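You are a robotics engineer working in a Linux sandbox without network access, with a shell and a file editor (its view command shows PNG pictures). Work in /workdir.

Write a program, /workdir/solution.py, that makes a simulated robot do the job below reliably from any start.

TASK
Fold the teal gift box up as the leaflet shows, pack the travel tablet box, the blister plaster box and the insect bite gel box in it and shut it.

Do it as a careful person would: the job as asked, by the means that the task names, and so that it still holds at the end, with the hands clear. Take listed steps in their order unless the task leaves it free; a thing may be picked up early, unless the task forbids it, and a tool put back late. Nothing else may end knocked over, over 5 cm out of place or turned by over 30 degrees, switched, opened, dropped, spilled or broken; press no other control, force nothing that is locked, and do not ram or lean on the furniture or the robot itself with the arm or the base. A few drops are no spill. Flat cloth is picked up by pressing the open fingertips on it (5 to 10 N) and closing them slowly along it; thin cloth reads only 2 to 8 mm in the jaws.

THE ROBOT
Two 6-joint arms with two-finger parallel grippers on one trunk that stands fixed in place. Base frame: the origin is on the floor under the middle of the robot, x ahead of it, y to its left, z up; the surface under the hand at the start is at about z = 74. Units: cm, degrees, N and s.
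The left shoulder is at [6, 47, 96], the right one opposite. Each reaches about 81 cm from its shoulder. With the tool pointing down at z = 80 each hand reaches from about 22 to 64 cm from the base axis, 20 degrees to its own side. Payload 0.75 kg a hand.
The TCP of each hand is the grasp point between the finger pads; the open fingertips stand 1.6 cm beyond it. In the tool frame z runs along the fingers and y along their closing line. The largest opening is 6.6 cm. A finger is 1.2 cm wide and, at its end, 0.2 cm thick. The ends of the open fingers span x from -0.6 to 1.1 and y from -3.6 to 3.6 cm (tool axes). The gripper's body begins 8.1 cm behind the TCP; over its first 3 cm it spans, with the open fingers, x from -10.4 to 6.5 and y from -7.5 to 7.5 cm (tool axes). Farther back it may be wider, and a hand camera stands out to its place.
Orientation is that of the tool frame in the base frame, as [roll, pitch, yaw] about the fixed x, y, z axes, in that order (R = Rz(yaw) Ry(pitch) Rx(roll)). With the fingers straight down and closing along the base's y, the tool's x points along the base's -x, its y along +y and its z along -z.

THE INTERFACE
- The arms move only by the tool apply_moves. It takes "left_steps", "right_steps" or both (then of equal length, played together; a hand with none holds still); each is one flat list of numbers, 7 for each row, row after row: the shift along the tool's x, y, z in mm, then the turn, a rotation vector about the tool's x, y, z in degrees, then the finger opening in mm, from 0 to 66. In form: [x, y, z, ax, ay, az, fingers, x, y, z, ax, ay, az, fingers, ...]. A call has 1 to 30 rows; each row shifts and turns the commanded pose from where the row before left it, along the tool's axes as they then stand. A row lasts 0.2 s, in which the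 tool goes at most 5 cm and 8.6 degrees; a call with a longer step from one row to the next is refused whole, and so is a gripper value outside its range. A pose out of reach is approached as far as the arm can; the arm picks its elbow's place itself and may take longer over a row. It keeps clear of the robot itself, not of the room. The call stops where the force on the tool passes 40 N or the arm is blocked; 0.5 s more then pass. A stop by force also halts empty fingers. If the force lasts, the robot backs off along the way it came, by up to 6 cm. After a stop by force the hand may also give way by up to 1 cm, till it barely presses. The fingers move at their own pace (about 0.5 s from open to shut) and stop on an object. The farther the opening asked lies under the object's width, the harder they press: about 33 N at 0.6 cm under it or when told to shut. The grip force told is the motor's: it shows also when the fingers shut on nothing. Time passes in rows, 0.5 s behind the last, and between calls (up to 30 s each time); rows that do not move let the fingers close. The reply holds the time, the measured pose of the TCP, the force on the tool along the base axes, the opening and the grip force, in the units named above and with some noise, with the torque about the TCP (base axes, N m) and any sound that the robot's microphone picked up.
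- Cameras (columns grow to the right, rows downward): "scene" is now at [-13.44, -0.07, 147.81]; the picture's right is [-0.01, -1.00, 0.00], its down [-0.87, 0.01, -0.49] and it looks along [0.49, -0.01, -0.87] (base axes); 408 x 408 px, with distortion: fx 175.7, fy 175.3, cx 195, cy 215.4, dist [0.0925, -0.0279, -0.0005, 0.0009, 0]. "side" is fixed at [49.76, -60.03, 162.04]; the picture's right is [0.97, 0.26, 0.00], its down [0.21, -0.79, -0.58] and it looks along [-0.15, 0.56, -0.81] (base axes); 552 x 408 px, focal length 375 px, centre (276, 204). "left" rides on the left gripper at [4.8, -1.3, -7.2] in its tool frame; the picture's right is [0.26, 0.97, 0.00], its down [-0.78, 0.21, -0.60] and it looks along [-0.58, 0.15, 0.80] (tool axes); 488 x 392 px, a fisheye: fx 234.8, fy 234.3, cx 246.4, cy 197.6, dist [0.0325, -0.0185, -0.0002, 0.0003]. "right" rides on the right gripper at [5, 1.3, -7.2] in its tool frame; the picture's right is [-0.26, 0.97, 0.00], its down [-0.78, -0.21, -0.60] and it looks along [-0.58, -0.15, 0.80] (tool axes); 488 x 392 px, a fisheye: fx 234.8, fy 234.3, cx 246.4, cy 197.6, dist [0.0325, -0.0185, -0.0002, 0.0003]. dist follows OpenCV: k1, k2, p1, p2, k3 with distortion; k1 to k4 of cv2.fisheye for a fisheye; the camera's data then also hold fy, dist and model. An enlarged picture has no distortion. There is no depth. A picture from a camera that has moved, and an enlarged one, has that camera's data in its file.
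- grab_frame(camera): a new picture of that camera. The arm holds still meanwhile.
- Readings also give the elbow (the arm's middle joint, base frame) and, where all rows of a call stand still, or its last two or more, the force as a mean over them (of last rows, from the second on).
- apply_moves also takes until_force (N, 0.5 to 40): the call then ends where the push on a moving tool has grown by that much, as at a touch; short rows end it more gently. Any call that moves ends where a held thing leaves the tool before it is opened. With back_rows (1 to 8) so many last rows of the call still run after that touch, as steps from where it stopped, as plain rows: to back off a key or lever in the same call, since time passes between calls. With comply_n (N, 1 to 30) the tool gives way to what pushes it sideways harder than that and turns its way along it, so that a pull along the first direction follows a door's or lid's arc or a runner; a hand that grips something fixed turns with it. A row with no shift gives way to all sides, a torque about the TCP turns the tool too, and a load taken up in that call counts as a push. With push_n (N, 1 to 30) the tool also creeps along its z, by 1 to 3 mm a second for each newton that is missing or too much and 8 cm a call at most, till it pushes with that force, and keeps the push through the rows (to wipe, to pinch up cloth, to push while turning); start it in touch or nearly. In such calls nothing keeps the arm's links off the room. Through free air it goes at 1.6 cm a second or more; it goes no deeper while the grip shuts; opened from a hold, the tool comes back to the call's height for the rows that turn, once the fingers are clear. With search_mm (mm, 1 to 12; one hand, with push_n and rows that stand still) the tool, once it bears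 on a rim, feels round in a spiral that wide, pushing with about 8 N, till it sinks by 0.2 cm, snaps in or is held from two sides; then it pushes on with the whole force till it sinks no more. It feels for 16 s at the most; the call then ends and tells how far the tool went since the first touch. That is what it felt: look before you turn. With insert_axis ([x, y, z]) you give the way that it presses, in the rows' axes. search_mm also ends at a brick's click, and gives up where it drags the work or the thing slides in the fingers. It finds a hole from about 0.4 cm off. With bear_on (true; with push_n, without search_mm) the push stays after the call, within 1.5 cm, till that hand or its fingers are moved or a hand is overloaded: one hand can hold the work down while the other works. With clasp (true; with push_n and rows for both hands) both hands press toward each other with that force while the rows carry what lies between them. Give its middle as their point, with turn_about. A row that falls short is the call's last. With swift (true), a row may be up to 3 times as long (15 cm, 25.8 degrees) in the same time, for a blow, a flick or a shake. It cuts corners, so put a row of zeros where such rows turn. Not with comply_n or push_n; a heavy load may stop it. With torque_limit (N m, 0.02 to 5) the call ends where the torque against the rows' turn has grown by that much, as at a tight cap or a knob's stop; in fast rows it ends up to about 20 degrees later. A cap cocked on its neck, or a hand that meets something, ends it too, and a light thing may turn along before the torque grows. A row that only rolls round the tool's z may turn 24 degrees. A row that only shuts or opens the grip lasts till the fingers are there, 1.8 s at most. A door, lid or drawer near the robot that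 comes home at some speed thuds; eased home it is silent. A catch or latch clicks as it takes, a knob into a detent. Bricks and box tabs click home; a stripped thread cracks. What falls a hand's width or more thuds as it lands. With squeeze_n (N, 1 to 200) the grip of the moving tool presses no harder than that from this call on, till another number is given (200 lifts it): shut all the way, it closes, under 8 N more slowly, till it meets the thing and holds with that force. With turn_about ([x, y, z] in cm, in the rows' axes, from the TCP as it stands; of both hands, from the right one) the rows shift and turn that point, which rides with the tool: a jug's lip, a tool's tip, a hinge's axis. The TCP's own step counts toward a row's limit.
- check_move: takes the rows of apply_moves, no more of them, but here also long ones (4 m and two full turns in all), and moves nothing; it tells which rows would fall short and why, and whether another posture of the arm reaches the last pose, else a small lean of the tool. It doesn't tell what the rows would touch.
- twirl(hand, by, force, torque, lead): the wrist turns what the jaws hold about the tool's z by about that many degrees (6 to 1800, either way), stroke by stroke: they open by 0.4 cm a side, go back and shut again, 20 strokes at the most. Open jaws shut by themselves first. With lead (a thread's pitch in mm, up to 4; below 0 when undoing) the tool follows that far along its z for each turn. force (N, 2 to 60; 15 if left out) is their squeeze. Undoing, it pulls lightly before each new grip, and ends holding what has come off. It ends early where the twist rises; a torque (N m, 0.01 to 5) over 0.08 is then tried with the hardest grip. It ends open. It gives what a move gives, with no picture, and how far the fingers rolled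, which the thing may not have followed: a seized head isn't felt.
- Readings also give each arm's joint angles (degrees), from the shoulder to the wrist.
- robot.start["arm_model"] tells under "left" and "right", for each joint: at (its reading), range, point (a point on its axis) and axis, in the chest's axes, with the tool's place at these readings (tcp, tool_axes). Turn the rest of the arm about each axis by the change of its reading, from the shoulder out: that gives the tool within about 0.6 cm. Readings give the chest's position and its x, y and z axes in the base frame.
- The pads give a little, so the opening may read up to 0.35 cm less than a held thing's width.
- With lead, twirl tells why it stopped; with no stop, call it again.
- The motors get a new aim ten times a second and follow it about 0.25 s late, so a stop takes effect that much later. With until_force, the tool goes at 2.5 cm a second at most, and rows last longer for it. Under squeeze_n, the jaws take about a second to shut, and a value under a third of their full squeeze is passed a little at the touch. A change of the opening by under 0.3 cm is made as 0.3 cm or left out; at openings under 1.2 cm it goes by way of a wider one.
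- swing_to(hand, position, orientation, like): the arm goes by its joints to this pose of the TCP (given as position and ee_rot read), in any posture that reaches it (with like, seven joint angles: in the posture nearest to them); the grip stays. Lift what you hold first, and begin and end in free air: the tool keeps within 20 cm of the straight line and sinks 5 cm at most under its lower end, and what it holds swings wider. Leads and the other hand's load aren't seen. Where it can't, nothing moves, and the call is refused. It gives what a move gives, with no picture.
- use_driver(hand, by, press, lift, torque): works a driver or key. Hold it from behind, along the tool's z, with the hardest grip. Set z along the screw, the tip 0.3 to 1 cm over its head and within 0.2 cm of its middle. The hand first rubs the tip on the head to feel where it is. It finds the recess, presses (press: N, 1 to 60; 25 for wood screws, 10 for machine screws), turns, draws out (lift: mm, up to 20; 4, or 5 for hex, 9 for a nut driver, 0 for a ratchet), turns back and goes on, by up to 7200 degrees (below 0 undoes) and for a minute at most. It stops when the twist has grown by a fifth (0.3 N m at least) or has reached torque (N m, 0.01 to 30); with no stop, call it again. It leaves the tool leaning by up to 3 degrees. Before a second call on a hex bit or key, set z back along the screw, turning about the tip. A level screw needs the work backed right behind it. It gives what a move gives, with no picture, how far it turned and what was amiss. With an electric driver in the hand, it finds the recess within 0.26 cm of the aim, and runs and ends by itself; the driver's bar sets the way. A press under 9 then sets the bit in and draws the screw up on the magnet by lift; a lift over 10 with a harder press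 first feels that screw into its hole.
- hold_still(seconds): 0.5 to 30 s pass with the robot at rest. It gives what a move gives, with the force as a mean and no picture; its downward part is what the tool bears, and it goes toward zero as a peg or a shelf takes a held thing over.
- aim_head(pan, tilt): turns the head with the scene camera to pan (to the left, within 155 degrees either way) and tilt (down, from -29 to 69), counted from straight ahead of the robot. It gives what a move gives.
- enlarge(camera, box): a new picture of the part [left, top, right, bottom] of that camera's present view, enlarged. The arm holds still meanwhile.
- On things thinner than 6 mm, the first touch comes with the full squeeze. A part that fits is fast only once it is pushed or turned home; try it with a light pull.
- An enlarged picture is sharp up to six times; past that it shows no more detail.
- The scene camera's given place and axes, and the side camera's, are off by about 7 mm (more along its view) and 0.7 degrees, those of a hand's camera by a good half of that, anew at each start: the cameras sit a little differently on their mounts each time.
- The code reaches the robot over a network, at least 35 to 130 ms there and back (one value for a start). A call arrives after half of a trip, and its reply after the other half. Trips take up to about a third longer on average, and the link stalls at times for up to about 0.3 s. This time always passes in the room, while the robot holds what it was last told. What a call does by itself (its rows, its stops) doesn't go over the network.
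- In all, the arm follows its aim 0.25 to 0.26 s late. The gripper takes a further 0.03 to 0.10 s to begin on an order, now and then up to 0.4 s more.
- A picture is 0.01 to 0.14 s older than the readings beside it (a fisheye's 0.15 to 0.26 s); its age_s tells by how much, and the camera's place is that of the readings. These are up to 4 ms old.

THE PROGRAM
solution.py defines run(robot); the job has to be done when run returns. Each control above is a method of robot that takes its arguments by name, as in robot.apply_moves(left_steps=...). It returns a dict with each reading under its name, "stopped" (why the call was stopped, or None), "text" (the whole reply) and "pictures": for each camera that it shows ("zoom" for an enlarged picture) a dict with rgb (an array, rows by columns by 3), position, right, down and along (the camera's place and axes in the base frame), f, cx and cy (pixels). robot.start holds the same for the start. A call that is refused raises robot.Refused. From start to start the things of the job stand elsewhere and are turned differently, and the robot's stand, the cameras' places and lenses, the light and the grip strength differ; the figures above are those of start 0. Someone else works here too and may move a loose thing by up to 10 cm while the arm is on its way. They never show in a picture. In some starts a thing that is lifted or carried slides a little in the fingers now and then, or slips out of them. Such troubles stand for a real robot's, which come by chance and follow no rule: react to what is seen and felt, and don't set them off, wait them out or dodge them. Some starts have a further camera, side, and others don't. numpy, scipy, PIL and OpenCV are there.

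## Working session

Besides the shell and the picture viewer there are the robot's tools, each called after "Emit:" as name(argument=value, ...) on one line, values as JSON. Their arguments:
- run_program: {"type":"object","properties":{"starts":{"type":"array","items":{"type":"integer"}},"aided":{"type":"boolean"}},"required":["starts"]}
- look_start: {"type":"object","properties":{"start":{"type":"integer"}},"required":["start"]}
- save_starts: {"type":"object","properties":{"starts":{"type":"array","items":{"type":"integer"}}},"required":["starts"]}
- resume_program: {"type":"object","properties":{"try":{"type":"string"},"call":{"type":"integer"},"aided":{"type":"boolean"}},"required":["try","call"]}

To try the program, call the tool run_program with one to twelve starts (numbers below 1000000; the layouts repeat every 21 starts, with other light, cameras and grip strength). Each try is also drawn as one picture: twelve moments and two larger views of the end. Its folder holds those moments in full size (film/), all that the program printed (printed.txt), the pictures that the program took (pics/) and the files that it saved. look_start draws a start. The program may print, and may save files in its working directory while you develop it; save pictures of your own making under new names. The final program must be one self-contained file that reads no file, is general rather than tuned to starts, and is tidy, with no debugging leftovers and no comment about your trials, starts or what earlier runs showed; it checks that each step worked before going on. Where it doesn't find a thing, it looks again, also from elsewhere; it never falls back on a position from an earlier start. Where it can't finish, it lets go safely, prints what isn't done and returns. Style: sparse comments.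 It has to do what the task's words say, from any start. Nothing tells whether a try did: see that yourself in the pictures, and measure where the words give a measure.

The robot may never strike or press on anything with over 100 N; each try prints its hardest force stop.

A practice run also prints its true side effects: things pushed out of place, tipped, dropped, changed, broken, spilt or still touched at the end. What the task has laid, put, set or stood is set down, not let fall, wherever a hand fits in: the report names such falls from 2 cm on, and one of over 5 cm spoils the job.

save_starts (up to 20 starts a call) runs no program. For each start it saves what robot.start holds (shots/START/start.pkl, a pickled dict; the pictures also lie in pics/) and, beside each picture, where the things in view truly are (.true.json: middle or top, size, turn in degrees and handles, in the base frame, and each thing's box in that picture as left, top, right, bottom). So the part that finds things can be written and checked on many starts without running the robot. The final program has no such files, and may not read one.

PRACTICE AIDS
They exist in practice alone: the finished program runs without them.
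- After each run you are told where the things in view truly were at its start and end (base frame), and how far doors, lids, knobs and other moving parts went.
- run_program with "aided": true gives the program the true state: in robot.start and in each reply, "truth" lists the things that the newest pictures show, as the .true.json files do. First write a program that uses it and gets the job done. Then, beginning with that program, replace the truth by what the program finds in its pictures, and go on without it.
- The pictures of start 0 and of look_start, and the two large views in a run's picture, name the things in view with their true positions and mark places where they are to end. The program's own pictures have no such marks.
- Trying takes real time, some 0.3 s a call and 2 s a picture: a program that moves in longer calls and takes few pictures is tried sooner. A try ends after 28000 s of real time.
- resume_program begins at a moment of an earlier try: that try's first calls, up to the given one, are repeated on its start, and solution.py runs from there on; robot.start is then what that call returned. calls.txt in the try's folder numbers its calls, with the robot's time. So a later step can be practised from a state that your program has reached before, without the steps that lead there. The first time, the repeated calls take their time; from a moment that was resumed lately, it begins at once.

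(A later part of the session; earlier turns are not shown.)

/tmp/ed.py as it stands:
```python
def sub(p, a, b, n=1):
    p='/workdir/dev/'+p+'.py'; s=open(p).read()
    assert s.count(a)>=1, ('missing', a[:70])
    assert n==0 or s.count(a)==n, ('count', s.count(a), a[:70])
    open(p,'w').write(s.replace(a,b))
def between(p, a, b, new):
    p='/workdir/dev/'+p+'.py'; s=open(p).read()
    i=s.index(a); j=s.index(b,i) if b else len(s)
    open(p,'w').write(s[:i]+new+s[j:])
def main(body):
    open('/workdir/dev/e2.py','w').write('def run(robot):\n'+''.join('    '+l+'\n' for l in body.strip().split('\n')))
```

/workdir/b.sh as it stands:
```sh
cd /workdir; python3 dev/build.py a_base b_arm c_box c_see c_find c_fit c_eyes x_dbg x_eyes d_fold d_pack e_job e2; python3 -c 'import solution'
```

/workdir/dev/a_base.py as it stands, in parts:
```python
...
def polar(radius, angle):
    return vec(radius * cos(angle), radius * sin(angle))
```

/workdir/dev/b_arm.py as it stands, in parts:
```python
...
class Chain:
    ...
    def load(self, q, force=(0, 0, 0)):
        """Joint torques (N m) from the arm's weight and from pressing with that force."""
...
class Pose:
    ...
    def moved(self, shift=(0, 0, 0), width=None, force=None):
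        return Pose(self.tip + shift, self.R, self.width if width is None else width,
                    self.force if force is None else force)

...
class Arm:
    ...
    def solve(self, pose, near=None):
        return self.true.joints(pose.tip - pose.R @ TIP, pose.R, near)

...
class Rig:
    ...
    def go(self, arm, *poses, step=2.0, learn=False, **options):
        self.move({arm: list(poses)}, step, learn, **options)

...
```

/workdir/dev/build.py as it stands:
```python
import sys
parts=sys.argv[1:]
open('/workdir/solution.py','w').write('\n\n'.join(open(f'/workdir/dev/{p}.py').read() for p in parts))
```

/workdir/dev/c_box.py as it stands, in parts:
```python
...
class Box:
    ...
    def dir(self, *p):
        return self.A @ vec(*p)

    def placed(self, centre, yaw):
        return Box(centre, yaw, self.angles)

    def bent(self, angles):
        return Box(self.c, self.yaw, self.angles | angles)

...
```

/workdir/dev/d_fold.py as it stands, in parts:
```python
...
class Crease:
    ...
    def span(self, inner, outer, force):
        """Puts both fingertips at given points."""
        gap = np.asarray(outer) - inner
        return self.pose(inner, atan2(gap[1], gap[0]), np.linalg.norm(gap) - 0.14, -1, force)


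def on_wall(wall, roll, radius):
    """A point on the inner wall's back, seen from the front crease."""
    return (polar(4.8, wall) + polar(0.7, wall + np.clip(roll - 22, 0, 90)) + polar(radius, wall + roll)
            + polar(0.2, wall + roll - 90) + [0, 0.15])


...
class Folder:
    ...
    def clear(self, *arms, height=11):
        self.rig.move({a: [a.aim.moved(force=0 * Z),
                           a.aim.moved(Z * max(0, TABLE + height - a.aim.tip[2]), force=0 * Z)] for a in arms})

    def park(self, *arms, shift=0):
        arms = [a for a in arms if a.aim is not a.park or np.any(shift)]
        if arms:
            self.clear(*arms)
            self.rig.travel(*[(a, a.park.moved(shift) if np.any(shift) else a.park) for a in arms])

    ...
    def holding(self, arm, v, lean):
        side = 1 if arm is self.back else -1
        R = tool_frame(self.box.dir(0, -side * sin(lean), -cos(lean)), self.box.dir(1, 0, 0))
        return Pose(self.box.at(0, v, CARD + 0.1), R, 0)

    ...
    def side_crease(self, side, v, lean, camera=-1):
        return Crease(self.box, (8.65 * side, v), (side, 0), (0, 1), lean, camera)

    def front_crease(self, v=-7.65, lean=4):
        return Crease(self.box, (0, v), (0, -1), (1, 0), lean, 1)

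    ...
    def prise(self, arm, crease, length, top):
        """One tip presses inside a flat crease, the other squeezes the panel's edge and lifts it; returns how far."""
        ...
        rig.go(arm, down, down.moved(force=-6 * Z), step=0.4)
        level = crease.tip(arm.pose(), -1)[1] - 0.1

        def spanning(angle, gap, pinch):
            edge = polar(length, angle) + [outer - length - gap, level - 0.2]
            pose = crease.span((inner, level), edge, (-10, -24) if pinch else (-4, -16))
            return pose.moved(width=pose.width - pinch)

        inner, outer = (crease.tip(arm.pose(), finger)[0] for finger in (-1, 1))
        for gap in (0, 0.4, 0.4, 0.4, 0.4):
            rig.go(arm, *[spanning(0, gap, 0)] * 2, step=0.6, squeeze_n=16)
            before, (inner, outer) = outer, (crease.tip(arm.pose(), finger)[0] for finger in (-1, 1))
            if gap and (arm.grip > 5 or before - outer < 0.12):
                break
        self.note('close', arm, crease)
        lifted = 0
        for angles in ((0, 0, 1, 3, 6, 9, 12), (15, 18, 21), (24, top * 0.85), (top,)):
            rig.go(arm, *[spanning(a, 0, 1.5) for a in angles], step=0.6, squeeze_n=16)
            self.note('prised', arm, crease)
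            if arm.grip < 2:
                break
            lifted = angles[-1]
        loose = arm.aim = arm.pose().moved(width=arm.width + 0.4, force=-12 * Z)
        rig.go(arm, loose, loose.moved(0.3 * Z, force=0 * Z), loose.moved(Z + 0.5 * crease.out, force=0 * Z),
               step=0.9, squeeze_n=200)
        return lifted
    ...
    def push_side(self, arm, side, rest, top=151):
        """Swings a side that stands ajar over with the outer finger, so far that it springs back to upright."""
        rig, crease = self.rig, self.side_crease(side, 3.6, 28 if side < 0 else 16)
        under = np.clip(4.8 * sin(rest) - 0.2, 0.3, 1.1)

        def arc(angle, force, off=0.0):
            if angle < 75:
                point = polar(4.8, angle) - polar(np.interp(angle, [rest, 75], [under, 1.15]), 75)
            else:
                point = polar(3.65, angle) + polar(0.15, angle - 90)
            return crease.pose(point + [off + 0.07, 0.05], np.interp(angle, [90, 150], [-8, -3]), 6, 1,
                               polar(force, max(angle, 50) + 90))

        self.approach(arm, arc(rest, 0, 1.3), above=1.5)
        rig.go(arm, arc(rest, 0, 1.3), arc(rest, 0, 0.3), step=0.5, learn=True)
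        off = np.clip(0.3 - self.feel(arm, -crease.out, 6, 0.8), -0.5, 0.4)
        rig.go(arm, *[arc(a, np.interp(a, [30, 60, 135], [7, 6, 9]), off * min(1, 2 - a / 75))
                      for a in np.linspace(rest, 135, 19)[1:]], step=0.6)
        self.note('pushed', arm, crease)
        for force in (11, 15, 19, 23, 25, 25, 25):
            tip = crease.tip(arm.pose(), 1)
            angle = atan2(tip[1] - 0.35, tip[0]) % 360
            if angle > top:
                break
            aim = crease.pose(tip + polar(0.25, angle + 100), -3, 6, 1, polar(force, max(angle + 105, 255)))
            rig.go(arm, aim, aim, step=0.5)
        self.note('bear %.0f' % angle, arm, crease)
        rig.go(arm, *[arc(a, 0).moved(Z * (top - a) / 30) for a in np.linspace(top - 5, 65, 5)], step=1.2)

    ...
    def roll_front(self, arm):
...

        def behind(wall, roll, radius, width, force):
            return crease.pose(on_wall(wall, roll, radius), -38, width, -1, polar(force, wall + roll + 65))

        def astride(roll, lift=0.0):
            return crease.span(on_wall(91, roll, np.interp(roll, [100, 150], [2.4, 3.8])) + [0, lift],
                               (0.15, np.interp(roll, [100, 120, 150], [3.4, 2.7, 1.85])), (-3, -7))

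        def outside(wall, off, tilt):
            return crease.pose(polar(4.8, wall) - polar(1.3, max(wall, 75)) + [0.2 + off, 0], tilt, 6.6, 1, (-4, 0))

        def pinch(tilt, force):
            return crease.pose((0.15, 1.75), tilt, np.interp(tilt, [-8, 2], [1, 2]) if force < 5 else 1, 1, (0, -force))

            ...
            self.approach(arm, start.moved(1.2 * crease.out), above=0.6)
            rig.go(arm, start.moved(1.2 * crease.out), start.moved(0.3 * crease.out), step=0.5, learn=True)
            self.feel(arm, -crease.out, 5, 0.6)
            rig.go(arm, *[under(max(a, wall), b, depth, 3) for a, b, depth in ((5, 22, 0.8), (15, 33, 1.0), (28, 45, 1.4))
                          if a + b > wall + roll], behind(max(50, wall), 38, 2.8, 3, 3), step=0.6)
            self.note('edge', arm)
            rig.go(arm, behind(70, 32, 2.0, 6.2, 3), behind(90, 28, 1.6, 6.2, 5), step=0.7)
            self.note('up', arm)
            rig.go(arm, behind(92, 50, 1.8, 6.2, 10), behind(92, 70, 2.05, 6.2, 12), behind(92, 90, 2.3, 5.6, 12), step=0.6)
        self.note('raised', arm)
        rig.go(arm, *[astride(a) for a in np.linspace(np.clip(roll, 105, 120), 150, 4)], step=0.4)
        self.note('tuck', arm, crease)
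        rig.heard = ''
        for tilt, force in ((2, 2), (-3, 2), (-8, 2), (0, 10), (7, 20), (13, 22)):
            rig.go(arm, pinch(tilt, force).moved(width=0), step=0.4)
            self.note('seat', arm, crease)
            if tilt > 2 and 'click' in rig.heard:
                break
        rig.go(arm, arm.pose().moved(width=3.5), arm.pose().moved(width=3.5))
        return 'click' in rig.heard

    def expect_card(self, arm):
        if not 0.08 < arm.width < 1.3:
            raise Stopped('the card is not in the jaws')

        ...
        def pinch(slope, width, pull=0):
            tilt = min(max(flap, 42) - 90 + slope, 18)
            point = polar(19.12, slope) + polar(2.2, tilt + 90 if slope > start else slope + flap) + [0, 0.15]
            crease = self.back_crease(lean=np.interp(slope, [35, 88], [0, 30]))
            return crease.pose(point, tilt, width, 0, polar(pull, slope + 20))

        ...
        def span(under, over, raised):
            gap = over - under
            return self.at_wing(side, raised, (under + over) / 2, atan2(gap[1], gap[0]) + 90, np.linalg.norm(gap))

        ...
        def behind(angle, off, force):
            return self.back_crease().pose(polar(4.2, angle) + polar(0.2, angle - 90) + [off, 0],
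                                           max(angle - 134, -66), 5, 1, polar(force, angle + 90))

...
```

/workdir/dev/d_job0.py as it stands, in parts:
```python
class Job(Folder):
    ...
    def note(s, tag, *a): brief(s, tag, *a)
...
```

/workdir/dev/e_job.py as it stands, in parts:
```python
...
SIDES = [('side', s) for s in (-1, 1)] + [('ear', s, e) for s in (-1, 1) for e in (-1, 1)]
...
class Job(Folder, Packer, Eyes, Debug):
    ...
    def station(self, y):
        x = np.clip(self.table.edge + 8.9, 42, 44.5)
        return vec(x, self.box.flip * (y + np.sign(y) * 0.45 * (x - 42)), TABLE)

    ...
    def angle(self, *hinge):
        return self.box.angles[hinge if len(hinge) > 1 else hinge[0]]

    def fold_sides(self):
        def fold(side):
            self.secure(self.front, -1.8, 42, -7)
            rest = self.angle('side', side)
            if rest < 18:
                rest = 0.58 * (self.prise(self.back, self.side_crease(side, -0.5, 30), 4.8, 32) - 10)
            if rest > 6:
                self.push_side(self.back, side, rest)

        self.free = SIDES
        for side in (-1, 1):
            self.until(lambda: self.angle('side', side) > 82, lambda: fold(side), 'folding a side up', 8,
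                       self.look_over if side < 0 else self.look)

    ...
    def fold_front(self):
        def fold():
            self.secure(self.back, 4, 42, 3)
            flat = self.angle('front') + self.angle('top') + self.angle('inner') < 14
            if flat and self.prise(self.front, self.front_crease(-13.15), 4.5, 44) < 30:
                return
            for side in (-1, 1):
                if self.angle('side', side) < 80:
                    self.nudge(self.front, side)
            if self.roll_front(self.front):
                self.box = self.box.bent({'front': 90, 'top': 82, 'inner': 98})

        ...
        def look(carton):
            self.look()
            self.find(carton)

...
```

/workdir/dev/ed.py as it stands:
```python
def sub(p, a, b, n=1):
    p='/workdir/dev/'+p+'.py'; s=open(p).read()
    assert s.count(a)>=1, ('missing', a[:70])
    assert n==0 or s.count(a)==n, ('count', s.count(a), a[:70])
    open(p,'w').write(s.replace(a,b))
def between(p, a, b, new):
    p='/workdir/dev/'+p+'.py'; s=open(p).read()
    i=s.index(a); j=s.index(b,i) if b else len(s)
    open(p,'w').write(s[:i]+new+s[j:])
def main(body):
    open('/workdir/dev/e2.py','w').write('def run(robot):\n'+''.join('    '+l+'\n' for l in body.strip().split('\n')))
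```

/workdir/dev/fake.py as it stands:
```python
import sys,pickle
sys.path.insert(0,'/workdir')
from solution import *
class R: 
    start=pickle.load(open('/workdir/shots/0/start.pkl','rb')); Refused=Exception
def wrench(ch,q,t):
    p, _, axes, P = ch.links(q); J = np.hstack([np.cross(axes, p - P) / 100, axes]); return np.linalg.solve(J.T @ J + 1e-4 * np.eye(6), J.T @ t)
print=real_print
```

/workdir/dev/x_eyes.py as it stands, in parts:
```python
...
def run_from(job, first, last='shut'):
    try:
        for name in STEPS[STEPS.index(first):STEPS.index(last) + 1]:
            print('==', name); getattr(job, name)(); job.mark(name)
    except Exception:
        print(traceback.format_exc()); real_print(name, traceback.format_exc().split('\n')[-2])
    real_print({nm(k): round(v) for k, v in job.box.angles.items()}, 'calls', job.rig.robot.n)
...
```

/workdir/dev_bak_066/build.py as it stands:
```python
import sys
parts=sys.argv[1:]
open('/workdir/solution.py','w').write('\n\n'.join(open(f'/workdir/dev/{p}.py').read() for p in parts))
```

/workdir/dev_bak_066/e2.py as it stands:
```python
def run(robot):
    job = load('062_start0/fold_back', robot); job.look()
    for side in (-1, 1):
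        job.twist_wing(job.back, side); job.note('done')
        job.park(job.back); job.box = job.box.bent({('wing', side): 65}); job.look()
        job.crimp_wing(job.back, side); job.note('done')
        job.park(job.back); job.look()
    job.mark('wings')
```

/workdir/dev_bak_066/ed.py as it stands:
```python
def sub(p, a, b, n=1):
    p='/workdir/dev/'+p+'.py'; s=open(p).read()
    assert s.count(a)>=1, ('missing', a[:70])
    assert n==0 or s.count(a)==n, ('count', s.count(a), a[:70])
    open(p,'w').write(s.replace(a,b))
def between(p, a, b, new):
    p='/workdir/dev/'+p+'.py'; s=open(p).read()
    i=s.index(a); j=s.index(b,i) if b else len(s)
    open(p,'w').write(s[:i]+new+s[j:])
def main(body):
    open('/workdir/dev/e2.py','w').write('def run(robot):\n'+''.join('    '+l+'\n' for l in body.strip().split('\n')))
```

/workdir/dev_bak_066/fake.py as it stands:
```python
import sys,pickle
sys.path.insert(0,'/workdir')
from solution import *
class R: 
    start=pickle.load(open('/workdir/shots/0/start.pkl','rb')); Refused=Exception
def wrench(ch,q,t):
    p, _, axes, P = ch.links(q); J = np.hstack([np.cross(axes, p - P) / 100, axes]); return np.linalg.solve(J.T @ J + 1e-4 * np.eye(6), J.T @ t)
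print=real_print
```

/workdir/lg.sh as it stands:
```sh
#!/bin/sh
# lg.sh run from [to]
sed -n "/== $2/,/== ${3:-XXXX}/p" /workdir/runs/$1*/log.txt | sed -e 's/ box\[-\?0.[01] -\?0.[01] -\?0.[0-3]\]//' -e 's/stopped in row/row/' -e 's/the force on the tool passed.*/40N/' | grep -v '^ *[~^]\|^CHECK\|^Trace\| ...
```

Emit:
resume_program(try="060_start0", call=89, aided=true)

```text
start 0: the program ran to its end; ended at 900 s after 344 calls; force stops 1, the hardest at 40 N; side effects: travel box is still touched; picture: runs/067_start0/film.png
truly, at the start (base frame, cm): teal gift box middle [38.7, 1.0, 74.1], turned 152.0 degrees; travel tablet box middle [56.6, 23.7, 74.9], turned -24.0 degrees; teal gift box inside top [38.7, 0.9, 74.3], turned 152.0 degrees; blister plaster box middle [52.3, 39.0, 74.8], turned 78.0 degrees; insect bite gel box middle [39.5, -39.9, 75.0], turned -15.0 degrees; teal gift box back wall middle [34.1, -7.9, 74.1], turned to -0.0 degrees (shut 90.0, open 0.0); teal gift box lid middle [29.6, -16.3, 74.1], turned to -0.0 degrees (shut 90.0, open 0.0); teal gift box left back ear middle [43.9, -13.0, 74.1], turned to 0.0 degrees (shut 90.0, open 0.0); teal gift box right front ear middle [33.7, 15.2, 74.1], turned to -0.0 degrees (shut 90.0, open 0.0); teal gift box right back ear middle [24.3, -2.7, 74.1], turned to 0.0 degrees (shut 90.0, open 0.0); teal gift box left lid wing middle [38.3, -21.3, 74.1], turned to 0.0 degrees (shut 90.0, open 0.0); teal gift box right lid wing middle [20.6, -11.9, 74.1], turned to 0.0 degrees (shut 90.0, open 0.0); teal gift box left side middle [48.5, -4.1, 74.1], turned to 0.0 degrees (shut 90.0, open 0.0); teal gift box inner wall middle [46.0, 14.8, 74.1], turned to -0.0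 degrees (shut 90.0, open 0.0); teal gift box right side middle [28.9, 6.2, 74.1], turned to 0.0 degrees (shut 90.0, open 0.0); teal gift box wall top middle [44.7, 12.4, 74.1], turned to -0.0 degrees (shut 90.0, open 0.0)
truly, at the end (base frame, cm): teal gift box middle [41.5, 2.5, 74.1], turned 179.0 degrees; travel tablet box middle [60.1, 30.1, 74.9], turned 0.0 degrees; teal gift box inside top [41.5, 2.4, 74.3], turned 179.0 degrees; blister plaster box middle [52.3, 39.0, 74.8], turned 78.0 degrees; insect bite gel box middle [50.2, -44.0, 75.0], turned 0.0 degrees; teal gift box back wall middle [41.4, -7.5, 74.2], turned to 0.0 degrees (shut 90.0, open 0.0); teal gift box left back ear middle [47.7, -5.0, 76.9], turned to 87.1 degrees (shut 90.0, open 0.0); teal gift box right back ear middle [35.3, -4.8, 76.8], turned to 88.4 degrees (shut 90.0, open 0.0); teal gift box left side middle [50.5, 2.4, 76.5], turned to 82.7 degrees (shut 90.0, open 0.0); teal gift box right side middle [32.7, 2.6, 76.6], turned to 85.2 degrees (shut 90.0, open 0.0); teal gift box inner wall middle [41.6, 10.9, 79.3], turned to 71.6 degrees (shut 90.0, open 0.0); teal gift box left front ear middle [47.7, 9.9, 76.9], turned to 87.1 degrees (shut 90.0, open 0.0); teal gift box right front ear middle [35.7, 10.0, 76.8], turned to 87.9 degrees (shut 90.0, open 0.0); teal gift box front wall middle [41.6, 11.7, 76.1], turned to 52.1 degrees (shut 90.0, open 0.0); teal gift box wall top middle [41.6, 13.1, 78.3], turned to 38.4 degrees (shut 90.0, open 0.0); teal gift box lid middle [41.3, -17.1, 74.2], turned to -0.0 degrees (shut 90.0, open 0.0)
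truly, parts that move: teal gift box back wall turns from 90 (shut) to 0 (open) degrees: -0 at the start, -0 to -0 on the way, 0 at the end; teal gift box lid turns from 90 (shut) to 0 (open) degrees: -0 at the start, -0 to -0 on the way, -0 at the end; teal gift box left back ear turns from 90 (shut) to 0 (open) degrees: 0 at the start, -30.3 to 163.3 on the way, 87.1 at the end; teal gift box right front ear turns from 90 (shut) to 0 (open) degrees: -0 at the start, -27.9 to 172 on the way, 87.9 at the end; teal gift box right back ear turns from 90 (shut) to 0 (open) degrees: 0 at the start, -27.9 to 165.5 on the way, 88.4 at the end; teal gift box left lid wing turns from 90 (shut) to 0 (open) degrees: 0 at the start, 0 to 0.1 on the way, 0.1 at the end; teal gift box right lid wing turns from 90 (shut) to 0 (open) degrees: 0 at the start, 0 to 0 on the way, 0 at the end; teal gift box left side turns from 90 (shut) to 0 (open) degrees: 0 at the start, 0 to 147.8 on the way, 82.7 at the end
from 060_start0/centre_blank.pkl 1.67
fold_front <run_path>.Failed: rolling the front wall into its slots
{'FW': 53, 'WT': 48, 'IW': 69, 'BW': 0, 'LID': 0, 'FL': 0, 's-': 84, 'e--': 94, 'e-+': 88, 'w-': 0, 's+': 86, 'e+-': 90, 'e++': 88, 'w+': 0, 'T': 0} calls 433
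```

```bash
cd /workdir; ./lg.sh 067_start0 fold_sides; grep CHECK runs/067_start0/log.txt
```

```text
== fold_sides
look7 e--=-10/0 
close    LS=1 (-0.90,0.35)(4.89,0.16) w=5.66 g=6 F=[25 14  1]
prised   LS=10 box[0.3 0.1 -1.7] (0.35,0.38)(4.82,0.96) w=4.37 g=8 F=[26 13  2]
prised   LS=18 box[0.4 0.2 -2.0] (0.30,0.41)(4.66,1.57) w=4.37 g=10 F=[24 11  3]
prised   LS=23 box[0.4 0.2 -2.1] (0.25,0.45)(4.49,2.00) w=4.37 g=10 F=[22  8  4]
prised   LS=27 box[0.4 0.2 -2.2] (0.31,0.51)(4.36,2.33) w=4.3 g=10 F=[22  8  2]
feel 0.67 LS=8 box[0.4 0.2 -2.2]
pushed   LS=134 box[0.6 0.3 -3.1] (-8.02,3.14)(-2.01,2.65) w=5.91 g=1 F=[18  8  0]
bear 153 LS=148 lbe=-30 lfe=-30 box[0.6 0.3 -3.2] (-8.56,2.32)(-2.50,2.07) w=5.93 g=2 F=[12  7 18]
look8 e-+=-13 mv[0.7 0.3 -3.0] 
close    LS=82 lbe=-12 lfe=-12 (-1.42,0.43)(4.74,0.21) w=6.03 g=8 F=[ -9 -10  17]
prised   RS=9 box[-0.4 -0.1 -0.5] (-0.29,0.42)(4.59,0.99) w=4.78 g=9 F=[-15  -8  16]
prised   RS=17 box[-0.4 -0.1 -0.7] (-0.32,0.48)(4.44,1.64) w=4.76 g=8 F=[-16  -9  15]
prised   RS=22 box[-0.5 -0.1 -0.6] (-0.17,0.49)(4.31,2.01) w=4.6 g=8 F=[-18  -9  15]
prised   RS=25 box[-0.5 -0.1 -0.6] (-0.20,0.50)(4.18,2.32) w=4.6 g=8 F=[-18 -10  14]
feel 0.65 RS=5 box[-0.5 -0.1 -0.5]
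pushed   RS=8 box[-1.2 -0.3 0.7] (-7.86,3.12)(-1.77,2.61) w=5.98 g=0 F=[-10 -10   4]
bear 155  box[-1.2 -0.3 0.7] (-8.03,2.12)(-1.92,1.80) w=5.98 g=0 F=[-10  -9   4]
look9 s+=7 mv[-1.0 -0.3 1.0] 
close     (-1.09,0.44)(4.67,0.21) w=5.63 g=6 F=[-14 -11  16]
prised   RS=19 (-0.04,0.49)(4.50,1.08) w=4.44 g=13 F=[-17 -12  17]
prised   RS=26 (-0.04,0.52)(4.32,1.67) w=4.37 g=11 F=[-19 -13  15]
prised   RS=32 (-0.06,0.57)(4.18,2.11) w=4.37 g=11 F=[-19 -13  15]
prised   RS=36 (-0.02,0.50)(4.09,2.34) w=4.37 g=11 F=[-20 -11  15]
feel 0.54 RS=11
pushed   RS=132 box[-0.4 -0.1 -0.2] (-8.45,3.44)(-2.33,2.93) w=6.0 g=1 F=[-14  -8   5]
bear 150 RS=147 rbe=-28 rfe=-28 box[-0.4 -0.1 -0.1] (-8.66,2.28)(-2.52,1.96) w=6.0 g=1 F=[-11  -7  18]
look10 s+=85 e+-=-11 e++=-11 mv[-0.3 -0.1 0.0] 
== fold_ears
ear      LS=70 RS=85 lbe=163 rbe=-11 rfe=-11 F=[-17 -11   2] e=[ 0.12 -0.14  0.19]
look11 s-=72 e-+=87 
ear      RS=69 lbe=88 rbe=166 F=[12 10 -5] e=[-0.12 -0.04 -0.02]
look12 s+=69 e++=90 
look15  mv[-0.2 0.6 -0.5] 
ear      LS=67 lfe=171 rbe=89 F=[-19  14   3] e=[0.19 0.16 0.14]
look16 e--=93 
ear      RS=64 lfe=92 rfe=172 F=[ 12 -10  -6] e=[-0.18 -0.06  0.22]
look17 e+-=94 
== fold_front
close    RS=68 rfe=94 (-1.52,0.23)(4.57,0.01) w=5.96 g=10 F=[-9 12 14]
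prised   IW=7 WT=3 (-0.43,0.21)(4.55,0.82) w=4.88 g=11 F=[-14  22  16]
prised   IW=11 WT=6 (-0.29,0.25)(4.43,1.39) w=4.71 g=11 F=[-14  22  14]
prised   IW=19 WT=10 (-0.13,0.34)(4.04,2.37) w=4.51 g=10 F=[-17  28  13]
prised   IW=24 (0.08,0.41)(3.85,2.72) w=4.28 g=10 F=[-18  30  14]
nudge    IW=5 LS=92 WT=0 lfe=91 (-4.46,2.80)(0.13,3.44) w=4.49 g=2 F=[ 18 -10  -6]
nudge    LS=83 RS=92 (-4.37,3.00)(0.23,3.67) w=4.51 g=3 F=[-16  12   5]
feel -0.04 RS=85
edge     FW=45 IW=25 WT=24 F=[-3  5 -6] e=[-0.15  0.06  0.35]
up       FW=88 IW=18 WT=17 F=[-10   9   5] e=[0.1  0.28 0.17]
raised   FW=92 IW=27 RS=84 WT=56 lfe=108 rfe=122 F=[-10  14  15] e=[-0.02 -0.03  0.26]
STOP row 4 (left hand): 40N
look18 FW=56/52 WT=29/33 IW=17/21 s-=82 s+=57/85 ERR[-0.3 0.0 -0.6] 
nudge    FW=52 IW=21 LS=83 RS=92 WT=33 lfe=92 rfe=94 box[-0.3 0.0 -0.7] (-4.31,2.96)(0.30,3.59) w=4.51 g=1 F=[-14  11   4]
feel 1.03 FW=60 RS=85
edge     FW=52 F=[ 4 -2  4] e=[0.02 0.4  0.2 ]
up       FW=76 IW=22 WT=37 F=[-11   9   4] e=[0.09 0.32 0.24]
raised   FW=91 IW=36 LS=84 WT=56 lfe=97 rfe=95 F=[-8  8  9] e=[ 0.21  0.12 -0.02]
tuck     IW=86 LS=87 RS=88 WT=66 lfe=92 rfe=92 box[-0.3 0.0 -0.9] (-2.63,1.74)(0.24,1.87) w=2.74 g=2 F=[-12  16   7]
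seat     IW=111 LS=88 RS=88 WT=69 lfe=90 rfe=90 box[-0.4 0.2 -1.3] (-0.82,1.66)(0.17,1.70) w=0.85 g=23 F=[ 14 -11   0]
seat     IW=115 WT=65 box[-0.3 0.1 -1.1] (-0.84,1.70)(0.15,1.66) w=0.85 g=23 F=[ 16 -16  -2]
seat     IW=116 WT=63 (-0.92,1.75)(0.15,1.60) w=0.94 g=26 F=[ 15 -16  -3]
seat     IW=115 WT=64 (-0.79,1.64)(0.18,1.64) w=0.83 g=22 F=[-12  13   8]
seat      (-0.78,1.54)(0.27,1.66) w=0.92 g=24 F=[-10  14  13]
seat     IW=114 WT=66 (-0.78,1.38)(0.53,1.68) w=1.2 g=33 F=[-15  20  13]
look19 WT=32/38 IW=78/68 e--=94/87 s+=86 e+-=94/88 
raised   FW=90 IW=84 LS=84 RS=85 WT=41 lfe=92 rfe=93 F=[ 7 -4 -2] e=[ 0.12 -0.28 -0.57]
tuck     IW=101 LS=87 RS=87 WT=53 lfe=91 rfe=91 (-2.56,1.69)(0.26,1.82) w=2.69 g=3 F=[-1  4  6]
seat     IW=118 LS=88 RS=88 WT=62 lfe=90 rfe=90 box[-0.3 0.3 -1.1] (-0.75,1.54)(0.22,1.58) w=0.83 g=32 F=[ 14 -14  -2]
seat     IW=119 WT=60 (-0.83,1.54)(0.14,1.50) w=0.83 g=33 F=[ 17 -17  -4]
seat     WT=60 (-0.90,1.59)(0.15,1.45) w=0.92 g=33 F=[ 15 -18  -5]
seat     IW=118 WT=61 (-0.79,1.49)(0.16,1.49) w=0.81 g=32 F=[-12  14   8]
seat     IW=117 WT=63 (-0.79,1.40)(0.24,1.52) w=0.9 g=33 F=[-14  16  12]
seat     IW=116 WT=64 (-0.77,1.25)(0.56,1.54) w=1.22 g=33 F=[-16  22  12]
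look20 WT=38 IW=78/70 e--=94/87 e+-=95/88 
raised   FW=87 IW=75 LS=83 RS=85 WT=39 rfe=94 F=[10 -6 -1] e=[ 0.12 -0.04 -0.16]
tuck     FW=89 IW=102 LS=86 RS=86 WT=51 rfe=90 (-2.62,1.60)(0.34,1.72) w=2.83 g=2 F=[-12  17   6]
seat     FW=90 IW=119 LS=88 RS=88 WT=60 (-0.81,1.50)(0.16,1.54) w=0.83 g=31 F=[ 14 -14  -3]
seat      (-0.80,1.50)(0.16,1.45) w=0.83 g=32 F=[ 16 -18  -6]
seat      (-0.96,1.57)(0.09,1.43) w=0.92 g=34 F=[ 15 -20  -7]
seat     IW=118 WT=61 (-0.76,1.44)(0.19,1.45) w=0.81 g=30 F=[-13  14   8]
seat     IW=117 WT=63 (-0.77,1.38)(0.26,1.50) w=0.9 g=33 F=[-14  16  13]
seat     IW=116 WT=64 (-0.79,1.20)(0.53,1.50) w=1.22 g=33 F=[-16  22  12]
look21 IW=77/71 e--=94/87 e+-=91/88 
raised   FW=87 IW=83 LS=83 RS=85 WT=38 lfe=89 rfe=92 F=[ 6 -5  6] e=[ 0.23 -0.2  -0.51]
tuck     FW=89 IW=104 LS=87 RS=87 WT=51 rfe=90 (-2.61,1.28)(0.34,1.44) w=2.81 g=1 F=[-13  16   4]
seat     FW=90 IW=120 LS=88 RS=88 WT=60 (-0.82,1.10)(0.17,1.14) w=0.85 g=22 F=[ 15 -15  -4]
seat      (-0.82,1.13)(0.16,1.08) w=0.85 g=22 F=[ 17 -18  -7]
seat      (-0.91,1.16)(0.16,1.02) w=0.94 g=26 F=[ 16 -19  -8]
seat     IW=118 WT=61 (-0.79,1.08)(0.18,1.08) w=0.83 g=22 F=[-13  12   5]
seat     IW=118 WT=62 (-0.79,0.98)(0.26,1.11) w=0.92 g=25 F=[-14  16  10]
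seat     IW=116 WT=63 (-0.74,0.83)(0.63,1.14) w=1.27 g=32 F=[-14  19  10]
look22 WT=47/38 IW=71 e--=94/88 
raised   FW=87 IW=86 LS=84 RS=85 WT=41 lfe=89 rfe=89 F=[ 4 -3  6] e=[ 0.19 -0.26 -0.74]
tuck     FW=89 IW=104 LS=87 RS=87 WT=51 (-2.58,1.29)(0.36,1.43) w=2.81 g=2 F=[-8 10  5]
seat     FW=90 IW=120 LS=88 RS=88 WT=60 (-0.77,1.09)(0.21,1.13) w=0.85 g=23 F=[ 12 -12  -5]
seat      (-0.81,1.12)(0.18,1.08) w=0.85 g=23 F=[ 16 -16  -5]
seat      (-0.93,1.18)(0.15,1.04) w=0.94 g=26 F=[ 16 -19  -8]
seat     IW=118 WT=61 (-0.78,1.11)(0.19,1.11) w=0.83 g=22 F=[-12  12   7]
seat     IW=117 WT=62 (-0.74,0.96)(0.31,1.09) w=0.92 g=26 F=[-12  14  10]
seat     IW=116 WT=64 (-0.74,0.84)(0.60,1.14) w=1.24 g=33 F=[-14  19  11]
look23 WT=47/38 e--=94/87 
raised   FW=88 IW=90 LS=84 RS=85 WT=39 lfe=89 F=[ 5 -4  5] e=[ 0.21 -0.23 -0.9 ]
tuck     FW=89 IW=106 LS=87 RS=87 WT=50 rfe=90 (-2.53,1.07)(0.32,1.20) w=2.71 g=2 F=[-13  16   4]
seat     FW=90 IW=120 LS=88 RS=88 WT=59 box[-0.3 0.3 -0.5] (-0.77,1.09)(0.20,1.13) w=0.83 g=29 F=[ 14 -14  -3]
seat      (-0.82,1.09)(0.15,1.05) w=0.83 g=28 F=[ 16 -19  -7]
seat      (-0.93,1.13)(0.12,0.99) w=0.92 g=31 F=[ 16 -19  -6]
seat     IW=118 WT=61 (-0.80,1.03)(0.15,1.03) w=0.81 g=27 F=[-12  13   7]
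seat     IW=117 WT=63 (-0.79,0.94)(0.26,1.07) w=0.92 g=31 F=[-12  16  12]
seat     IW=116 WT=64 (-0.78,0.79)(0.60,1.10) w=1.27 g=33 F=[-14  20  12]
look24 WT=47/38 e--=94/87 
raised   FW=87 IW=84 LS=83 RS=85 WT=39 lfe=89 rfe=92 F=[ 11 -10  -2] e=[ 0.22 -0.03 -0.6 ]
tuck     FW=89 IW=106 LS=86 RS=87 WT=49 rfe=90 (-2.62,0.99)(0.29,1.14) w=2.78 g=2 F=[-13  16   4]
seat     FW=90 IW=120 LS=88 RS=88 WT=60 box[-0.2 0.3 -0.5] (-0.76,0.68)(0.20,0.72) w=0.83 g=33 F=[ 17 -16  -2]
seat      (-0.79,0.74)(0.18,0.70) w=0.83 g=33 F=[ 17 -19  -3]
seat      (-0.93,0.81)(0.13,0.68) w=0.92 g=33 F=[ 14 -21  -3]
seat     IW=118 WT=62 (-0.77,0.71)(0.18,0.72) w=0.81 g=33 F=[-14  14   6]
seat     IW=116 WT=64 (-0.76,0.63)(0.29,0.76) w=0.92 g=33 F=[-14  15  10]
seat     IW=115 WT=64 (-0.74,0.47)(0.66,0.78) w=1.29 g=33 F=[-14  19   9]
look25 WT=48/38 e--=94/87 
  File "solution.py", line 1076, in run_from
  File "solution.py", line 1836, in fold_front
  File "solution.py", line 1692, in until
<run_path>.Failed: rolling the front wall into its slots

CHECKPOINT fold_sides call 190
CHECKPOINT fold_ears call 245
```

```bash
cd /workdir/dev
cat > t8.py <<'E'
from fake import *
job=load('062_start0/fold_back',R); arm=job.back
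for cx in (42,44.5):
  job.table.edge=cx-8.9
  for yaw in (175,185):
    job.box=job.box.placed(job.station(-7),yaw)
    for side,lean in ((-1,30),(-1,38),(-1,15)):
        c=job.side_crease(side,-0.5,lean)
        print(cx,yaw,lean,[None if (q:=arm.solve(P)) is None else q[[3,4]].round().tolist() for P in [c.span((-.8,.3),polar(4.8,a)-[.6,0],(0,0)) for a in (0,20,28,34,40)]])
    job.box=job.box.placed(job.station(3),yaw); c=job.front_crease(-13.15)
    print('front',[None if (q:=job.front.solve(P)) is None else q[1:5].round().tolist() for P in [c.span((-1.2,.3),polar(4.5,a)-[.6,0],(0,0)) for a in (0,44,52)]])
    for u in (5.5,-5.5): print('ridge', arm.solve(job.holding(arm,-7.1,45).moved(job.box.dir(u,0,5))).round())
E
python3 t8.py
```

```text
42 175 30 [[32.0, 50.0], [32.0, 24.0], [34.0, 13.0], [46.0, 5.0], [-169.0, 5.0]]
42 175 38 [[46.0, 46.0], [61.0, 23.0], [81.0, 16.0], [110.0, 13.0], [144.0, 15.0]]
42 175 15 [[13.0, 65.0], [-3.0, 37.0], [-17.0, 28.0], [-33.0, 23.0], [-56.0, 21.0]]
front [[40.0, 91.0, -0.0, 45.0], [59.0, 57.0, -29.0, 90.0], [66.0, 47.0, -33.0, 100.0]]
ridge [55. 50. 72. 51. 27. 17.]
ridge [46. 66. 41. 38. 44. 27.]
42 185 30 [[30.0, 60.0], [35.0, 31.0], [42.0, 20.0], [56.0, 13.0], [101.0, 8.0]]
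42 185 38 [[41.0, 57.0], [54.0, 33.0], [68.0, 24.0], [86.0, 20.0], [110.0, 19.0]]
42 185 15 [[13.0, 75.0], [3.0, 40.0], [-6.0, 29.0], [-19.0, 21.0], [-44.0, 15.0]]
front [[37.0, 97.0, -2.0, 42.0], [59.0, 57.0, -24.0, 94.0], [67.0, 45.0, -28.0, 105.0]]
ridge [54. 51. 72. 54. 35.  6.]
ridge [46. 75. 21. 37. 58. 25.]
44.5 175 30 [[31.0, 54.0], [31.0, 27.0], [34.0, 16.0], [43.0, 8.0], [151.0, 3.0]]
44.5 175 38 [[43.0, 50.0], [56.0, 27.0], [72.0, 18.0], [96.0, 14.0], [129.0, 14.0]]
44.5 175 15 [[12.0, 71.0], [-2.0, 40.0], [-13.0, 30.0], [-28.0, 24.0], [-50.0, 20.0]]
front [[42.0, 87.0, 0.0, 48.0], [61.0, 53.0, -30.0, 91.0], [68.0, 42.0, -34.0, 101.0]]
ridge [54. 55. 63. 45. 31. 23.]Traceback (most recent call last):
  File "/workdir/dev/t8.py", line 12, in <module>
    for u in (5.5,-5.5): print('ridge', arm.solve(job.holding(arm,-7.1,45).moved(job.box.dir(u,0,5))).round())
                                        ^^^^^^^^^^^^^^^^^^^^^^^^^^^^^^^^^^^^^^^^^^^^^^^^^^^^^^^^^^^^^^^^^^^
AttributeError: 'NoneType' object has no attribute 'round'
```

```bash
cd /workdir/dev; cat > p_tmp.py <<'E'
from ed import *
between('d_fold', '        def spanning(', '        inner, outer = (crease', '''        def spanning(angle, gap, slide=0.0):
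            edge = polar(length, angle) + [outer - length - gap, level - 0.2]
            pose = crease.span((inner + slide, level), edge, (-10, -24) if slide else (-4, -16))
            return pose.moved(width=pose.width - 0.6 * slide)

''')
sub('d_fold', "spanning(0, gap, 0)", "spanning(0, gap)")
sub('d_fold', "spanning(a, 0, 1.5)", "spanning(a, 0.55, 0.55)")
between('d_fold', '        def behind(wall, roll, radius', '        def outside(', '''        def behind(wall, roll, radius, width, force):
            return crease.pose(on_wall(wall, roll, radius), -38, width, -1, polar(force, wall + roll + 80))

        def astride(roll, lift=0.0):
            radius, height, force = (np.interp(roll, [100, 128, 150], values)
                                     for values in ((1.8, 2.2, 3.8), (3, 2.6, 1.85), (11, 11, 6)))
            return crease.span(on_wall(89, roll, radius) + [0, lift], (0.25, height), (0, 0 if lift else -force))

''')
between('d_fold', "            rig.go(arm, behind(92, 50", "        rig.heard = ''", '''            rig.go(arm, behind(90, 50, 1.7, 6.2, 10), behind(90, 70, 1.8, 5.5, 12), behind(89, 88, 1.8, 4.2, 12), step=0.6)
        self.note('raised', arm)
        for a in (100, 110, 119, 128, 139, 150):
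            rig.go(arm, astride(max(a, min(roll, 120))), step=0.4)
            self.note('tuck %d' % a, arm, crease)
''')
between('d_fold', "        rig.go(arm, arm.pose().moved(width=3.5)", "        return 'click'", '''        if 'click' not in rig.heard:
            self.press_ridge(pinch(4, 20).moved(width=0.7))
        rig.go(arm, *[arm.pose().moved(width=3.5)] * 2)
''')
sub('d_fold', "    def expect_card(", '''    def press_ridge(self, pinch):
        """The holding hand leaves the base and presses on the rolled wall, which the other keeps pinched."""
        rig, arm, self.holder = self.rig, self.back, None
        ridge = self.holding(arm, -7.2, 45).moved(self.box.dir(5.5, 0, 4.8))
        rig.go(self.front, pinch, step=0.6)
        rig.go(arm, arm.aim.moved(force=0 * Z), arm.aim.moved(self.box.dir(0, -3, 6), force=0 * Z), ridge.moved(1.2 * Z))
        for force in (15, 30, 45):
            if 'click' not in rig.heard:
                rig.go(arm, *[ridge.moved(force=-force * Z)] * 2, step=0.5)
                self.note('ridge', arm)
        self.clear(arm)

    def expect_card(''')
sub('d_fold', "polar(3.65, angle)", "polar(np.interp(angle, [90, 135], [3.65, 4]), angle)")
sub('d_fold', "for force in (11, 15, 19, 23, 25, 25, 25):", "for force in (11, 15, 19, 23, 26, 28, 28):")
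sub('d_fold', "top=151", "top=156")
between('e_job', "            rest = self.angle('side', side)", "        self.free = SIDES\n", '''            if self.angle('side', side) < 18:
                lifted = self.prise(self.back, self.side_crease(side, -0.5, 30), 4.8, 30 if side < 0 else 42)
                if lifted < 25:
                    return
                self.box = self.box.bent({('side', side): 0.55 * (lifted - 14)})
                self.park(self.back)
                self.look()
            self.push_side(self.back, side, max(self.angle('side', side), 7))

''')
sub('e_job', "4.5, 44) < 30", "4.5, 50) < 40")
main('''
job = load('067_start0/fold_ears', robot); run_from(job, 'fold_front', 'pack')
''')
E
python3 p_tmp.py; sh ../b.sh
```

```text
(no output)
```

Emit:
resume_program(try="067_start0", call=245, aided=true)

```text
start 0: the program ran to its end; ended at 1061 s after 289 calls; force stops 1, the hardest at 40 N; side effects: none; picture: runs/068_start0/film.png
truly, at the start (base frame, cm): teal gift box middle [38.7, 1.0, 74.1], turned 152.0 degrees; travel tablet box middle [56.6, 23.7, 74.9], turned -24.0 degrees; teal gift box inside top [38.7, 0.9, 74.3], turned 152.0 degrees; blister plaster box middle [52.3, 39.0, 74.8], turned 78.0 degrees; insect bite gel box middle [39.5, -39.9, 75.0], turned -15.0 degrees; teal gift box back wall middle [34.1, -7.9, 74.1], turned to -0.0 degrees (shut 90.0, open 0.0); teal gift box lid middle [29.6, -16.3, 74.1], turned to -0.0 degrees (shut 90.0, open 0.0); teal gift box left back ear middle [43.9, -13.0, 74.1], turned to 0.0 degrees (shut 90.0, open 0.0); teal gift box right front ear middle [33.7, 15.2, 74.1], turned to -0.0 degrees (shut 90.0, open 0.0); teal gift box right back ear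 middle [24.3, -2.7, 74.1], turned to 0.0 degrees (shut 90.0, open 0.0); teal gift box left lid wing middle [38.3, -21.3, 74.1], turned to 0.0 degrees (shut 90.0, open 0.0); teal gift box right lid wing middle [20.6, -11.9, 74.1], turned to 0.0 degrees (shut 90.0, open 0.0); teal gift box left side middle [48.5, -4.1, 74.1], turned to 0.0 degrees (shut 90.0, open 0.0); teal gift box inner wall middle [46.0, 14.8, 74.1], turned to -0.0 degrees (shut 90.0, open 0.0); teal gift box right side middle [28.9, 6.2, 74.1], turned to 0.0 degrees (shut 90.0, open 0.0); teal gift box wall top middle [44.7, 12.4, 74.1], turned to -0.0 degrees (shut 90.0, open 0.0)
truly, at the end (base frame, cm): teal gift box middle [42.3, 2.4, 74.1], turned 174.0 degrees; travel tablet box middle [37.1, 2.7, 75.2], turned -94.0 degrees; teal gift box inside top [42.3, 2.2, 74.3], turned 174.0 degrees; blister plaster box middle [47.2, 1.5, 75.1], turned -99.0 degrees; insect bite gel box middle [42.2, 2.3, 75.3], turned 85.0 degrees; teal gift box lid flap middle [39.9, -22.1, 85.3], turned to 52.5 degrees (shut 90.0, open 0.0); teal gift box lid middle [40.6, -15.6, 79.9], turned to -0.3 degrees (shut 90.0, open 0.0); teal gift box right lid wing middle [32.6, -14.2, 81.7], turned to 95.3 degrees (shut 90.0, open 0.0); teal gift box left lid wing middle [48.6, -15.8, 81.7], turned to 95.1 degrees (shut 90.0, open 0.0); teal gift box wall top middle [43.1, 9.7, 79.0], turned to 80.7 degrees (shut 90.0, open 0.0); teal gift box right front ear middle [37.3, 10.3, 76.6], turned to 89.6 degrees (shut 90.0, open 0.0); teal gift box front wall middle [43.1, 10.1, 76.6], turned to 89.5 degrees (shut 90.0, open 0.0); teal gift box inner wall middle [43.0, 9.3, 76.7], turned to 98.3 degrees (shut 90.0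, open 0.0); teal gift box back wall middle [41.4, -7.3, 75.3], turned to 29.2 degrees (shut 90.0, open 0.0); teal gift box left front ear middle [48.8, 9.1, 76.6], turned to 89.6 degrees (shut 90.0, open 0.0); teal gift box right back ear middle [35.7, -4.4, 76.6], turned to 88.7 degrees (shut 90.0, open 0.0)
truly, parts that move: teal gift box back wall turns from 90 (shut) to 0 (open) degrees: -0 at the start, -0 to 79.3 on the way, 29.2 at the end; teal gift box lid turns from 90 (shut) to 0 (open) degrees: -0 at the start, -12.9 to 0.7 on the way, -0.3 at the end; teal gift box left back ear turns from 90 (shut) to 0 (open) degrees: 0 at the start, -30.3 to 163.3 on the way, 87.6 at the end; teal gift box right front ear turns from 90 (shut) to 0 (open) degrees: -0 at the start, -27.9 to 172 on the way, 89.6 at the end; teal gift box right back ear turns from 90 (shut) to 0 (open) degrees: 0 at the start, -27.9 to 165.5 on the way, 88.7 at the end; teal gift box left lid wing turns from 90 (shut) to 0 (open) degrees: 0 at the start, 0 to 172 on the way, 95.1 at the end; teal gift box right lid wing turns from 90 (shut) to 0 (open) degrees: 0 at the start, -0.3 to 172 on the way, 95.3 at the end; teal gift box left side turns from 90 (shut) to 0 (open) degrees: 0 at the start, 0 to 147.8 on the way, 88.8 at the end
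{'FW': 90, 'WT': 82, 'IW': 98, 'BW': 29, 'LID': 0, 'FL': 55, 's-': 90, 'e--': 93, 'e-+': 88, 'w-': 97, 's+': 90, 'e+-': 93, 'e++': 89, 'w+': 97, 'T': 0} calls 534
```

```bash
cd /workdir; ./lg.sh 068_start0 fold_front | head -100; grep CHECK runs/068_start0/log.txt
```

```text
== fold_front
close    RS=68 rfe=94 (-1.47,0.20)(4.60,-0.01) w=5.93 g=12 F=[-12  14  14]
prised   IW=6 WT=6 (-0.74,0.21)(4.54,0.95) w=5.2 g=14 F=[-13  20  16]
prised   IW=12 WT=8 (-0.47,0.23)(4.36,1.65) w=4.9 g=14 F=[-16  24  16]
prised   IW=30 WT=11 (-0.34,0.35)(3.50,3.21) w=4.65 g=8 F=[-19  30  15]
prised   IW=10 WT=-0 (-0.52,0.27)(2.58,3.19) w=4.12 g=0 F=[-15  27   9]
nudge    LS=92 (-4.54,2.95)(0.14,3.62) w=4.58 g=2 F=[ 20 -13  -6]
nudge    LS=83 RS=92 (-4.46,3.05)(0.22,3.71) w=4.58 g=1 F=[-14  10   5]
feel 0.15 RS=85
edge     FW=48 IW=29 WT=14 box[-0.2 0.0 -1.1] F=[-2  5 -6] e=[-0.23  0.    0.5 ]
up       FW=91 IW=19 WT=8 box[-0.2 0.0 -1.1] F=[-11   9   4] e=[ 0.02  0.17 -0.05]
raised   FW=92 IW=31 RS=84 WT=53 lfe=107 rfe=119 box[-0.2 0.0 -1.1] F=[-11  12  12] e=[ 0.03 -0.13 -0.03]
tuck 100 LS=84 WT=58 lfe=107 rfe=113 box[-0.2 0.0 -1.1] (-2.22,5.34)(0.50,3.25) w=3.29 g=2 F=[-9 13 18]
tuck 110 IW=30 LS=84 WT=60 rfe=111 box[-0.3 0.1 -1.2] (-2.44,5.29)(0.47,3.50) w=3.27 g=1 F=[-15  16  18]
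tuck 119 WT=61 box[-0.3 0.1 -1.2] (-2.44,5.23)(0.33,3.77) w=2.99 g=0 F=[-16  18  22]
tuck 128 IW=30 WT=62 box[-0.3 0.1 -1.2] (-2.43,5.21)(0.38,3.95) w=2.94 g=0 F=[-20  21  24]
STOP row 3 (left hand): 40N
look18 FW=53 WT=15/35 IW=36/14 s-=84 s+=85 mv[-0.2 0.1 -1.2] 
feel 0.74 FW=60 IW=14 LS=83 WT=35 lfe=92 rfe=94
edge     FW=52 F=[ 3 -2  4] e=[ 0.2   0.17 -0.12]
up       FW=78 WT=40 F=[-10   8   4] e=[0.08 0.11 0.05]
raised   FW=90 IW=26 LS=84 WT=62 lfe=98 rfe=95 F=[-9  8  9] e=[ 0.24  0.07 -0.12]
tuck 100 IW=29 LS=87 RS=86 WT=69 lfe=100 rfe=98 (-2.49,5.06)(0.18,3.02) w=3.22 g=2 F=[-9  6 10]
tuck 110 FW=91 LS=90 RS=89 WT=79 (-2.60,4.55)(0.28,2.81) w=3.22 g=2 F=[-10   7  10]
tuck 119 IW=29 RS=90 WT=93 lfe=93 rfe=93 (-2.53,3.93)(0.21,2.52) w=2.94 g=2 F=[-12   8   7]
tuck 128 WT=97 lfe=92 rfe=92 (-2.53,3.70)(0.32,2.45) w=2.97 g=1 F=[-10   8   7]
tuck 139 IW=39 lfe=91 rfe=92 (-2.91,2.77)(0.24,2.12) w=3.08 g=1 F=[-9  7  6]
tuck 150 FW=89 IW=53 lfe=90 rfe=90 (-2.62,1.78)(0.28,1.80) w=2.76 g=3 F=[-15  18   6]
seat     FW=90 IW=64 WT=95 lfe=90 (-2.04,1.76)(0.17,1.81) w=2.07 g=32 F=[-17  19   5]
seat     IW=101 LS=88 RS=88 WT=72 lfe=90 (-1.17,1.91)(0.17,1.84) w=1.2 g=33 F=[ 13 -13  -2]
seat     IW=109 (-0.92,1.93)(0.15,1.78) w=0.94 g=33 F=[ 16 -17  -3]
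seat     IW=100 WT=80 (-0.79,1.79)(0.18,1.79) w=0.83 g=33 F=[-13  14   7] heard: click, click
seat     FW=90 IW=99 WT=81 (-0.81,1.70)(0.25,1.82) w=0.92 g=34 F=[-12  16  14]
look19 s-=90 s+=90 
== fold_back
close    FW=90 IW=98 (-2.11,0.37)(3.98,0.17) w=5.96 g=10 F=[-11 -10  12]
prised   FL=13 (-1.22,0.36)(3.87,0.99) w=4.99 g=14 F=[-12 -17  15]
prised   FL=21 (-1.18,0.39)(3.71,1.60) w=4.9 g=11 F=[-12 -17  15]
prised   FL=42 (-0.85,0.42)(2.94,2.87) w=4.37 g=6 F=[-16 -24  16]
prised   FL=20 (-1.26,0.43)(1.88,2.99) w=3.91 g=0 F=[-12 -16  14]
look22 FL=19 
pinched 0.48 FL=26 F=[-12  -9  17] e=[0.15 0.05 0.16]
lifted   BW=79 FL=19 lbe=89 F=[-11 -26 -10] e=[-0.16  0.27 -0.09]
lowered  BW=33 FL=41 lbe=88 F=[11  8  0] e=[0.01 0.04 0.19]
look23 BW=30 FL=23 
== fold_lid
pinched 0.18 BW=30 F=[-15  -4   5] e=[ 0.03 -0.02 -0.1 ]
twisted 0.21 BW=43 FL=-22 LID=-13 lw=118 F=[17  2 -7] e=[-0.43  0.51 -0.51]
look24 FL=-4 
crimped 0.57 BW=34 FL=1 LID=-0 lw=172 box[0.1 0.1 -1.6] F=[6 2 3] e=[-0.54  0.25  0.09]
look25 FL=4 mv[0.2 0.2 -1.5] 
pinched 0.18 BW=30 F=[-4 -4  0] e=[-0.26 -0.06 -0.02]
twisted 0.21 BW=40 FL=-25 LID=-6 rw=118 F=[-12  -9   5] e=[ 0.02  0.04 -0.05]
look26 FL=-5 
crimped 0.67 BW=32 FL=3 LID=-0 rw=172 box[-0.2 -0.0 1.1] F=[-12  -4   6] e=[-0.02 -0.14 -0.06]
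look27 FL=3 
pinched 0.18 BW=30 FL=4 F=[ 6 -3  5] e=[-0.06  0.06 -0.06]
twisted 0.18 BW=20 FL=104 LID=1 F=[-11 -11   1] e=[ 0.16 -0.3   0.1 ]
look28 FL=55 
== pack
picked w=3.91 g=7.8 FL=52 LID=-0 lw=95 rw=95 F=[ 8 -4  0] e=[-0.14 -0.1   0.12]
put      BW=29 F=[-5  5  6] e=[0.12 0.07 0.  ]
picked w=4.09 g=9.1  F=[15 -6 -1] e=[-0.21 -0.07  0.12]
put       F=[ 4 -5  6] e=[ 0.   -0.04  0.03]
picked w=2.92 g=7.8  F=[-5 -1 -1] e=[ 0.07  0.16 -0.14]
STOP the insect bite gel box is not in the jaws 
picked w=0.0 g=4.4  F=[-1 -1 25] e=[-0.97  0.04  1.28]
STOP the insect bite gel box is not in the jaws 
picked w=2.92 g=8.5  F=[-5  1 -1] e=[ 0.09  0.01 -0.12]
put       F=[-7 -9  5] e=[-0.01 -0.03 -0.02]
CHECKPOINT fold_front call 319
CHECKPOINT fold_back call 361
CHECKPOINT fold_lid call 424
CHECKPOINT pack call 534
```

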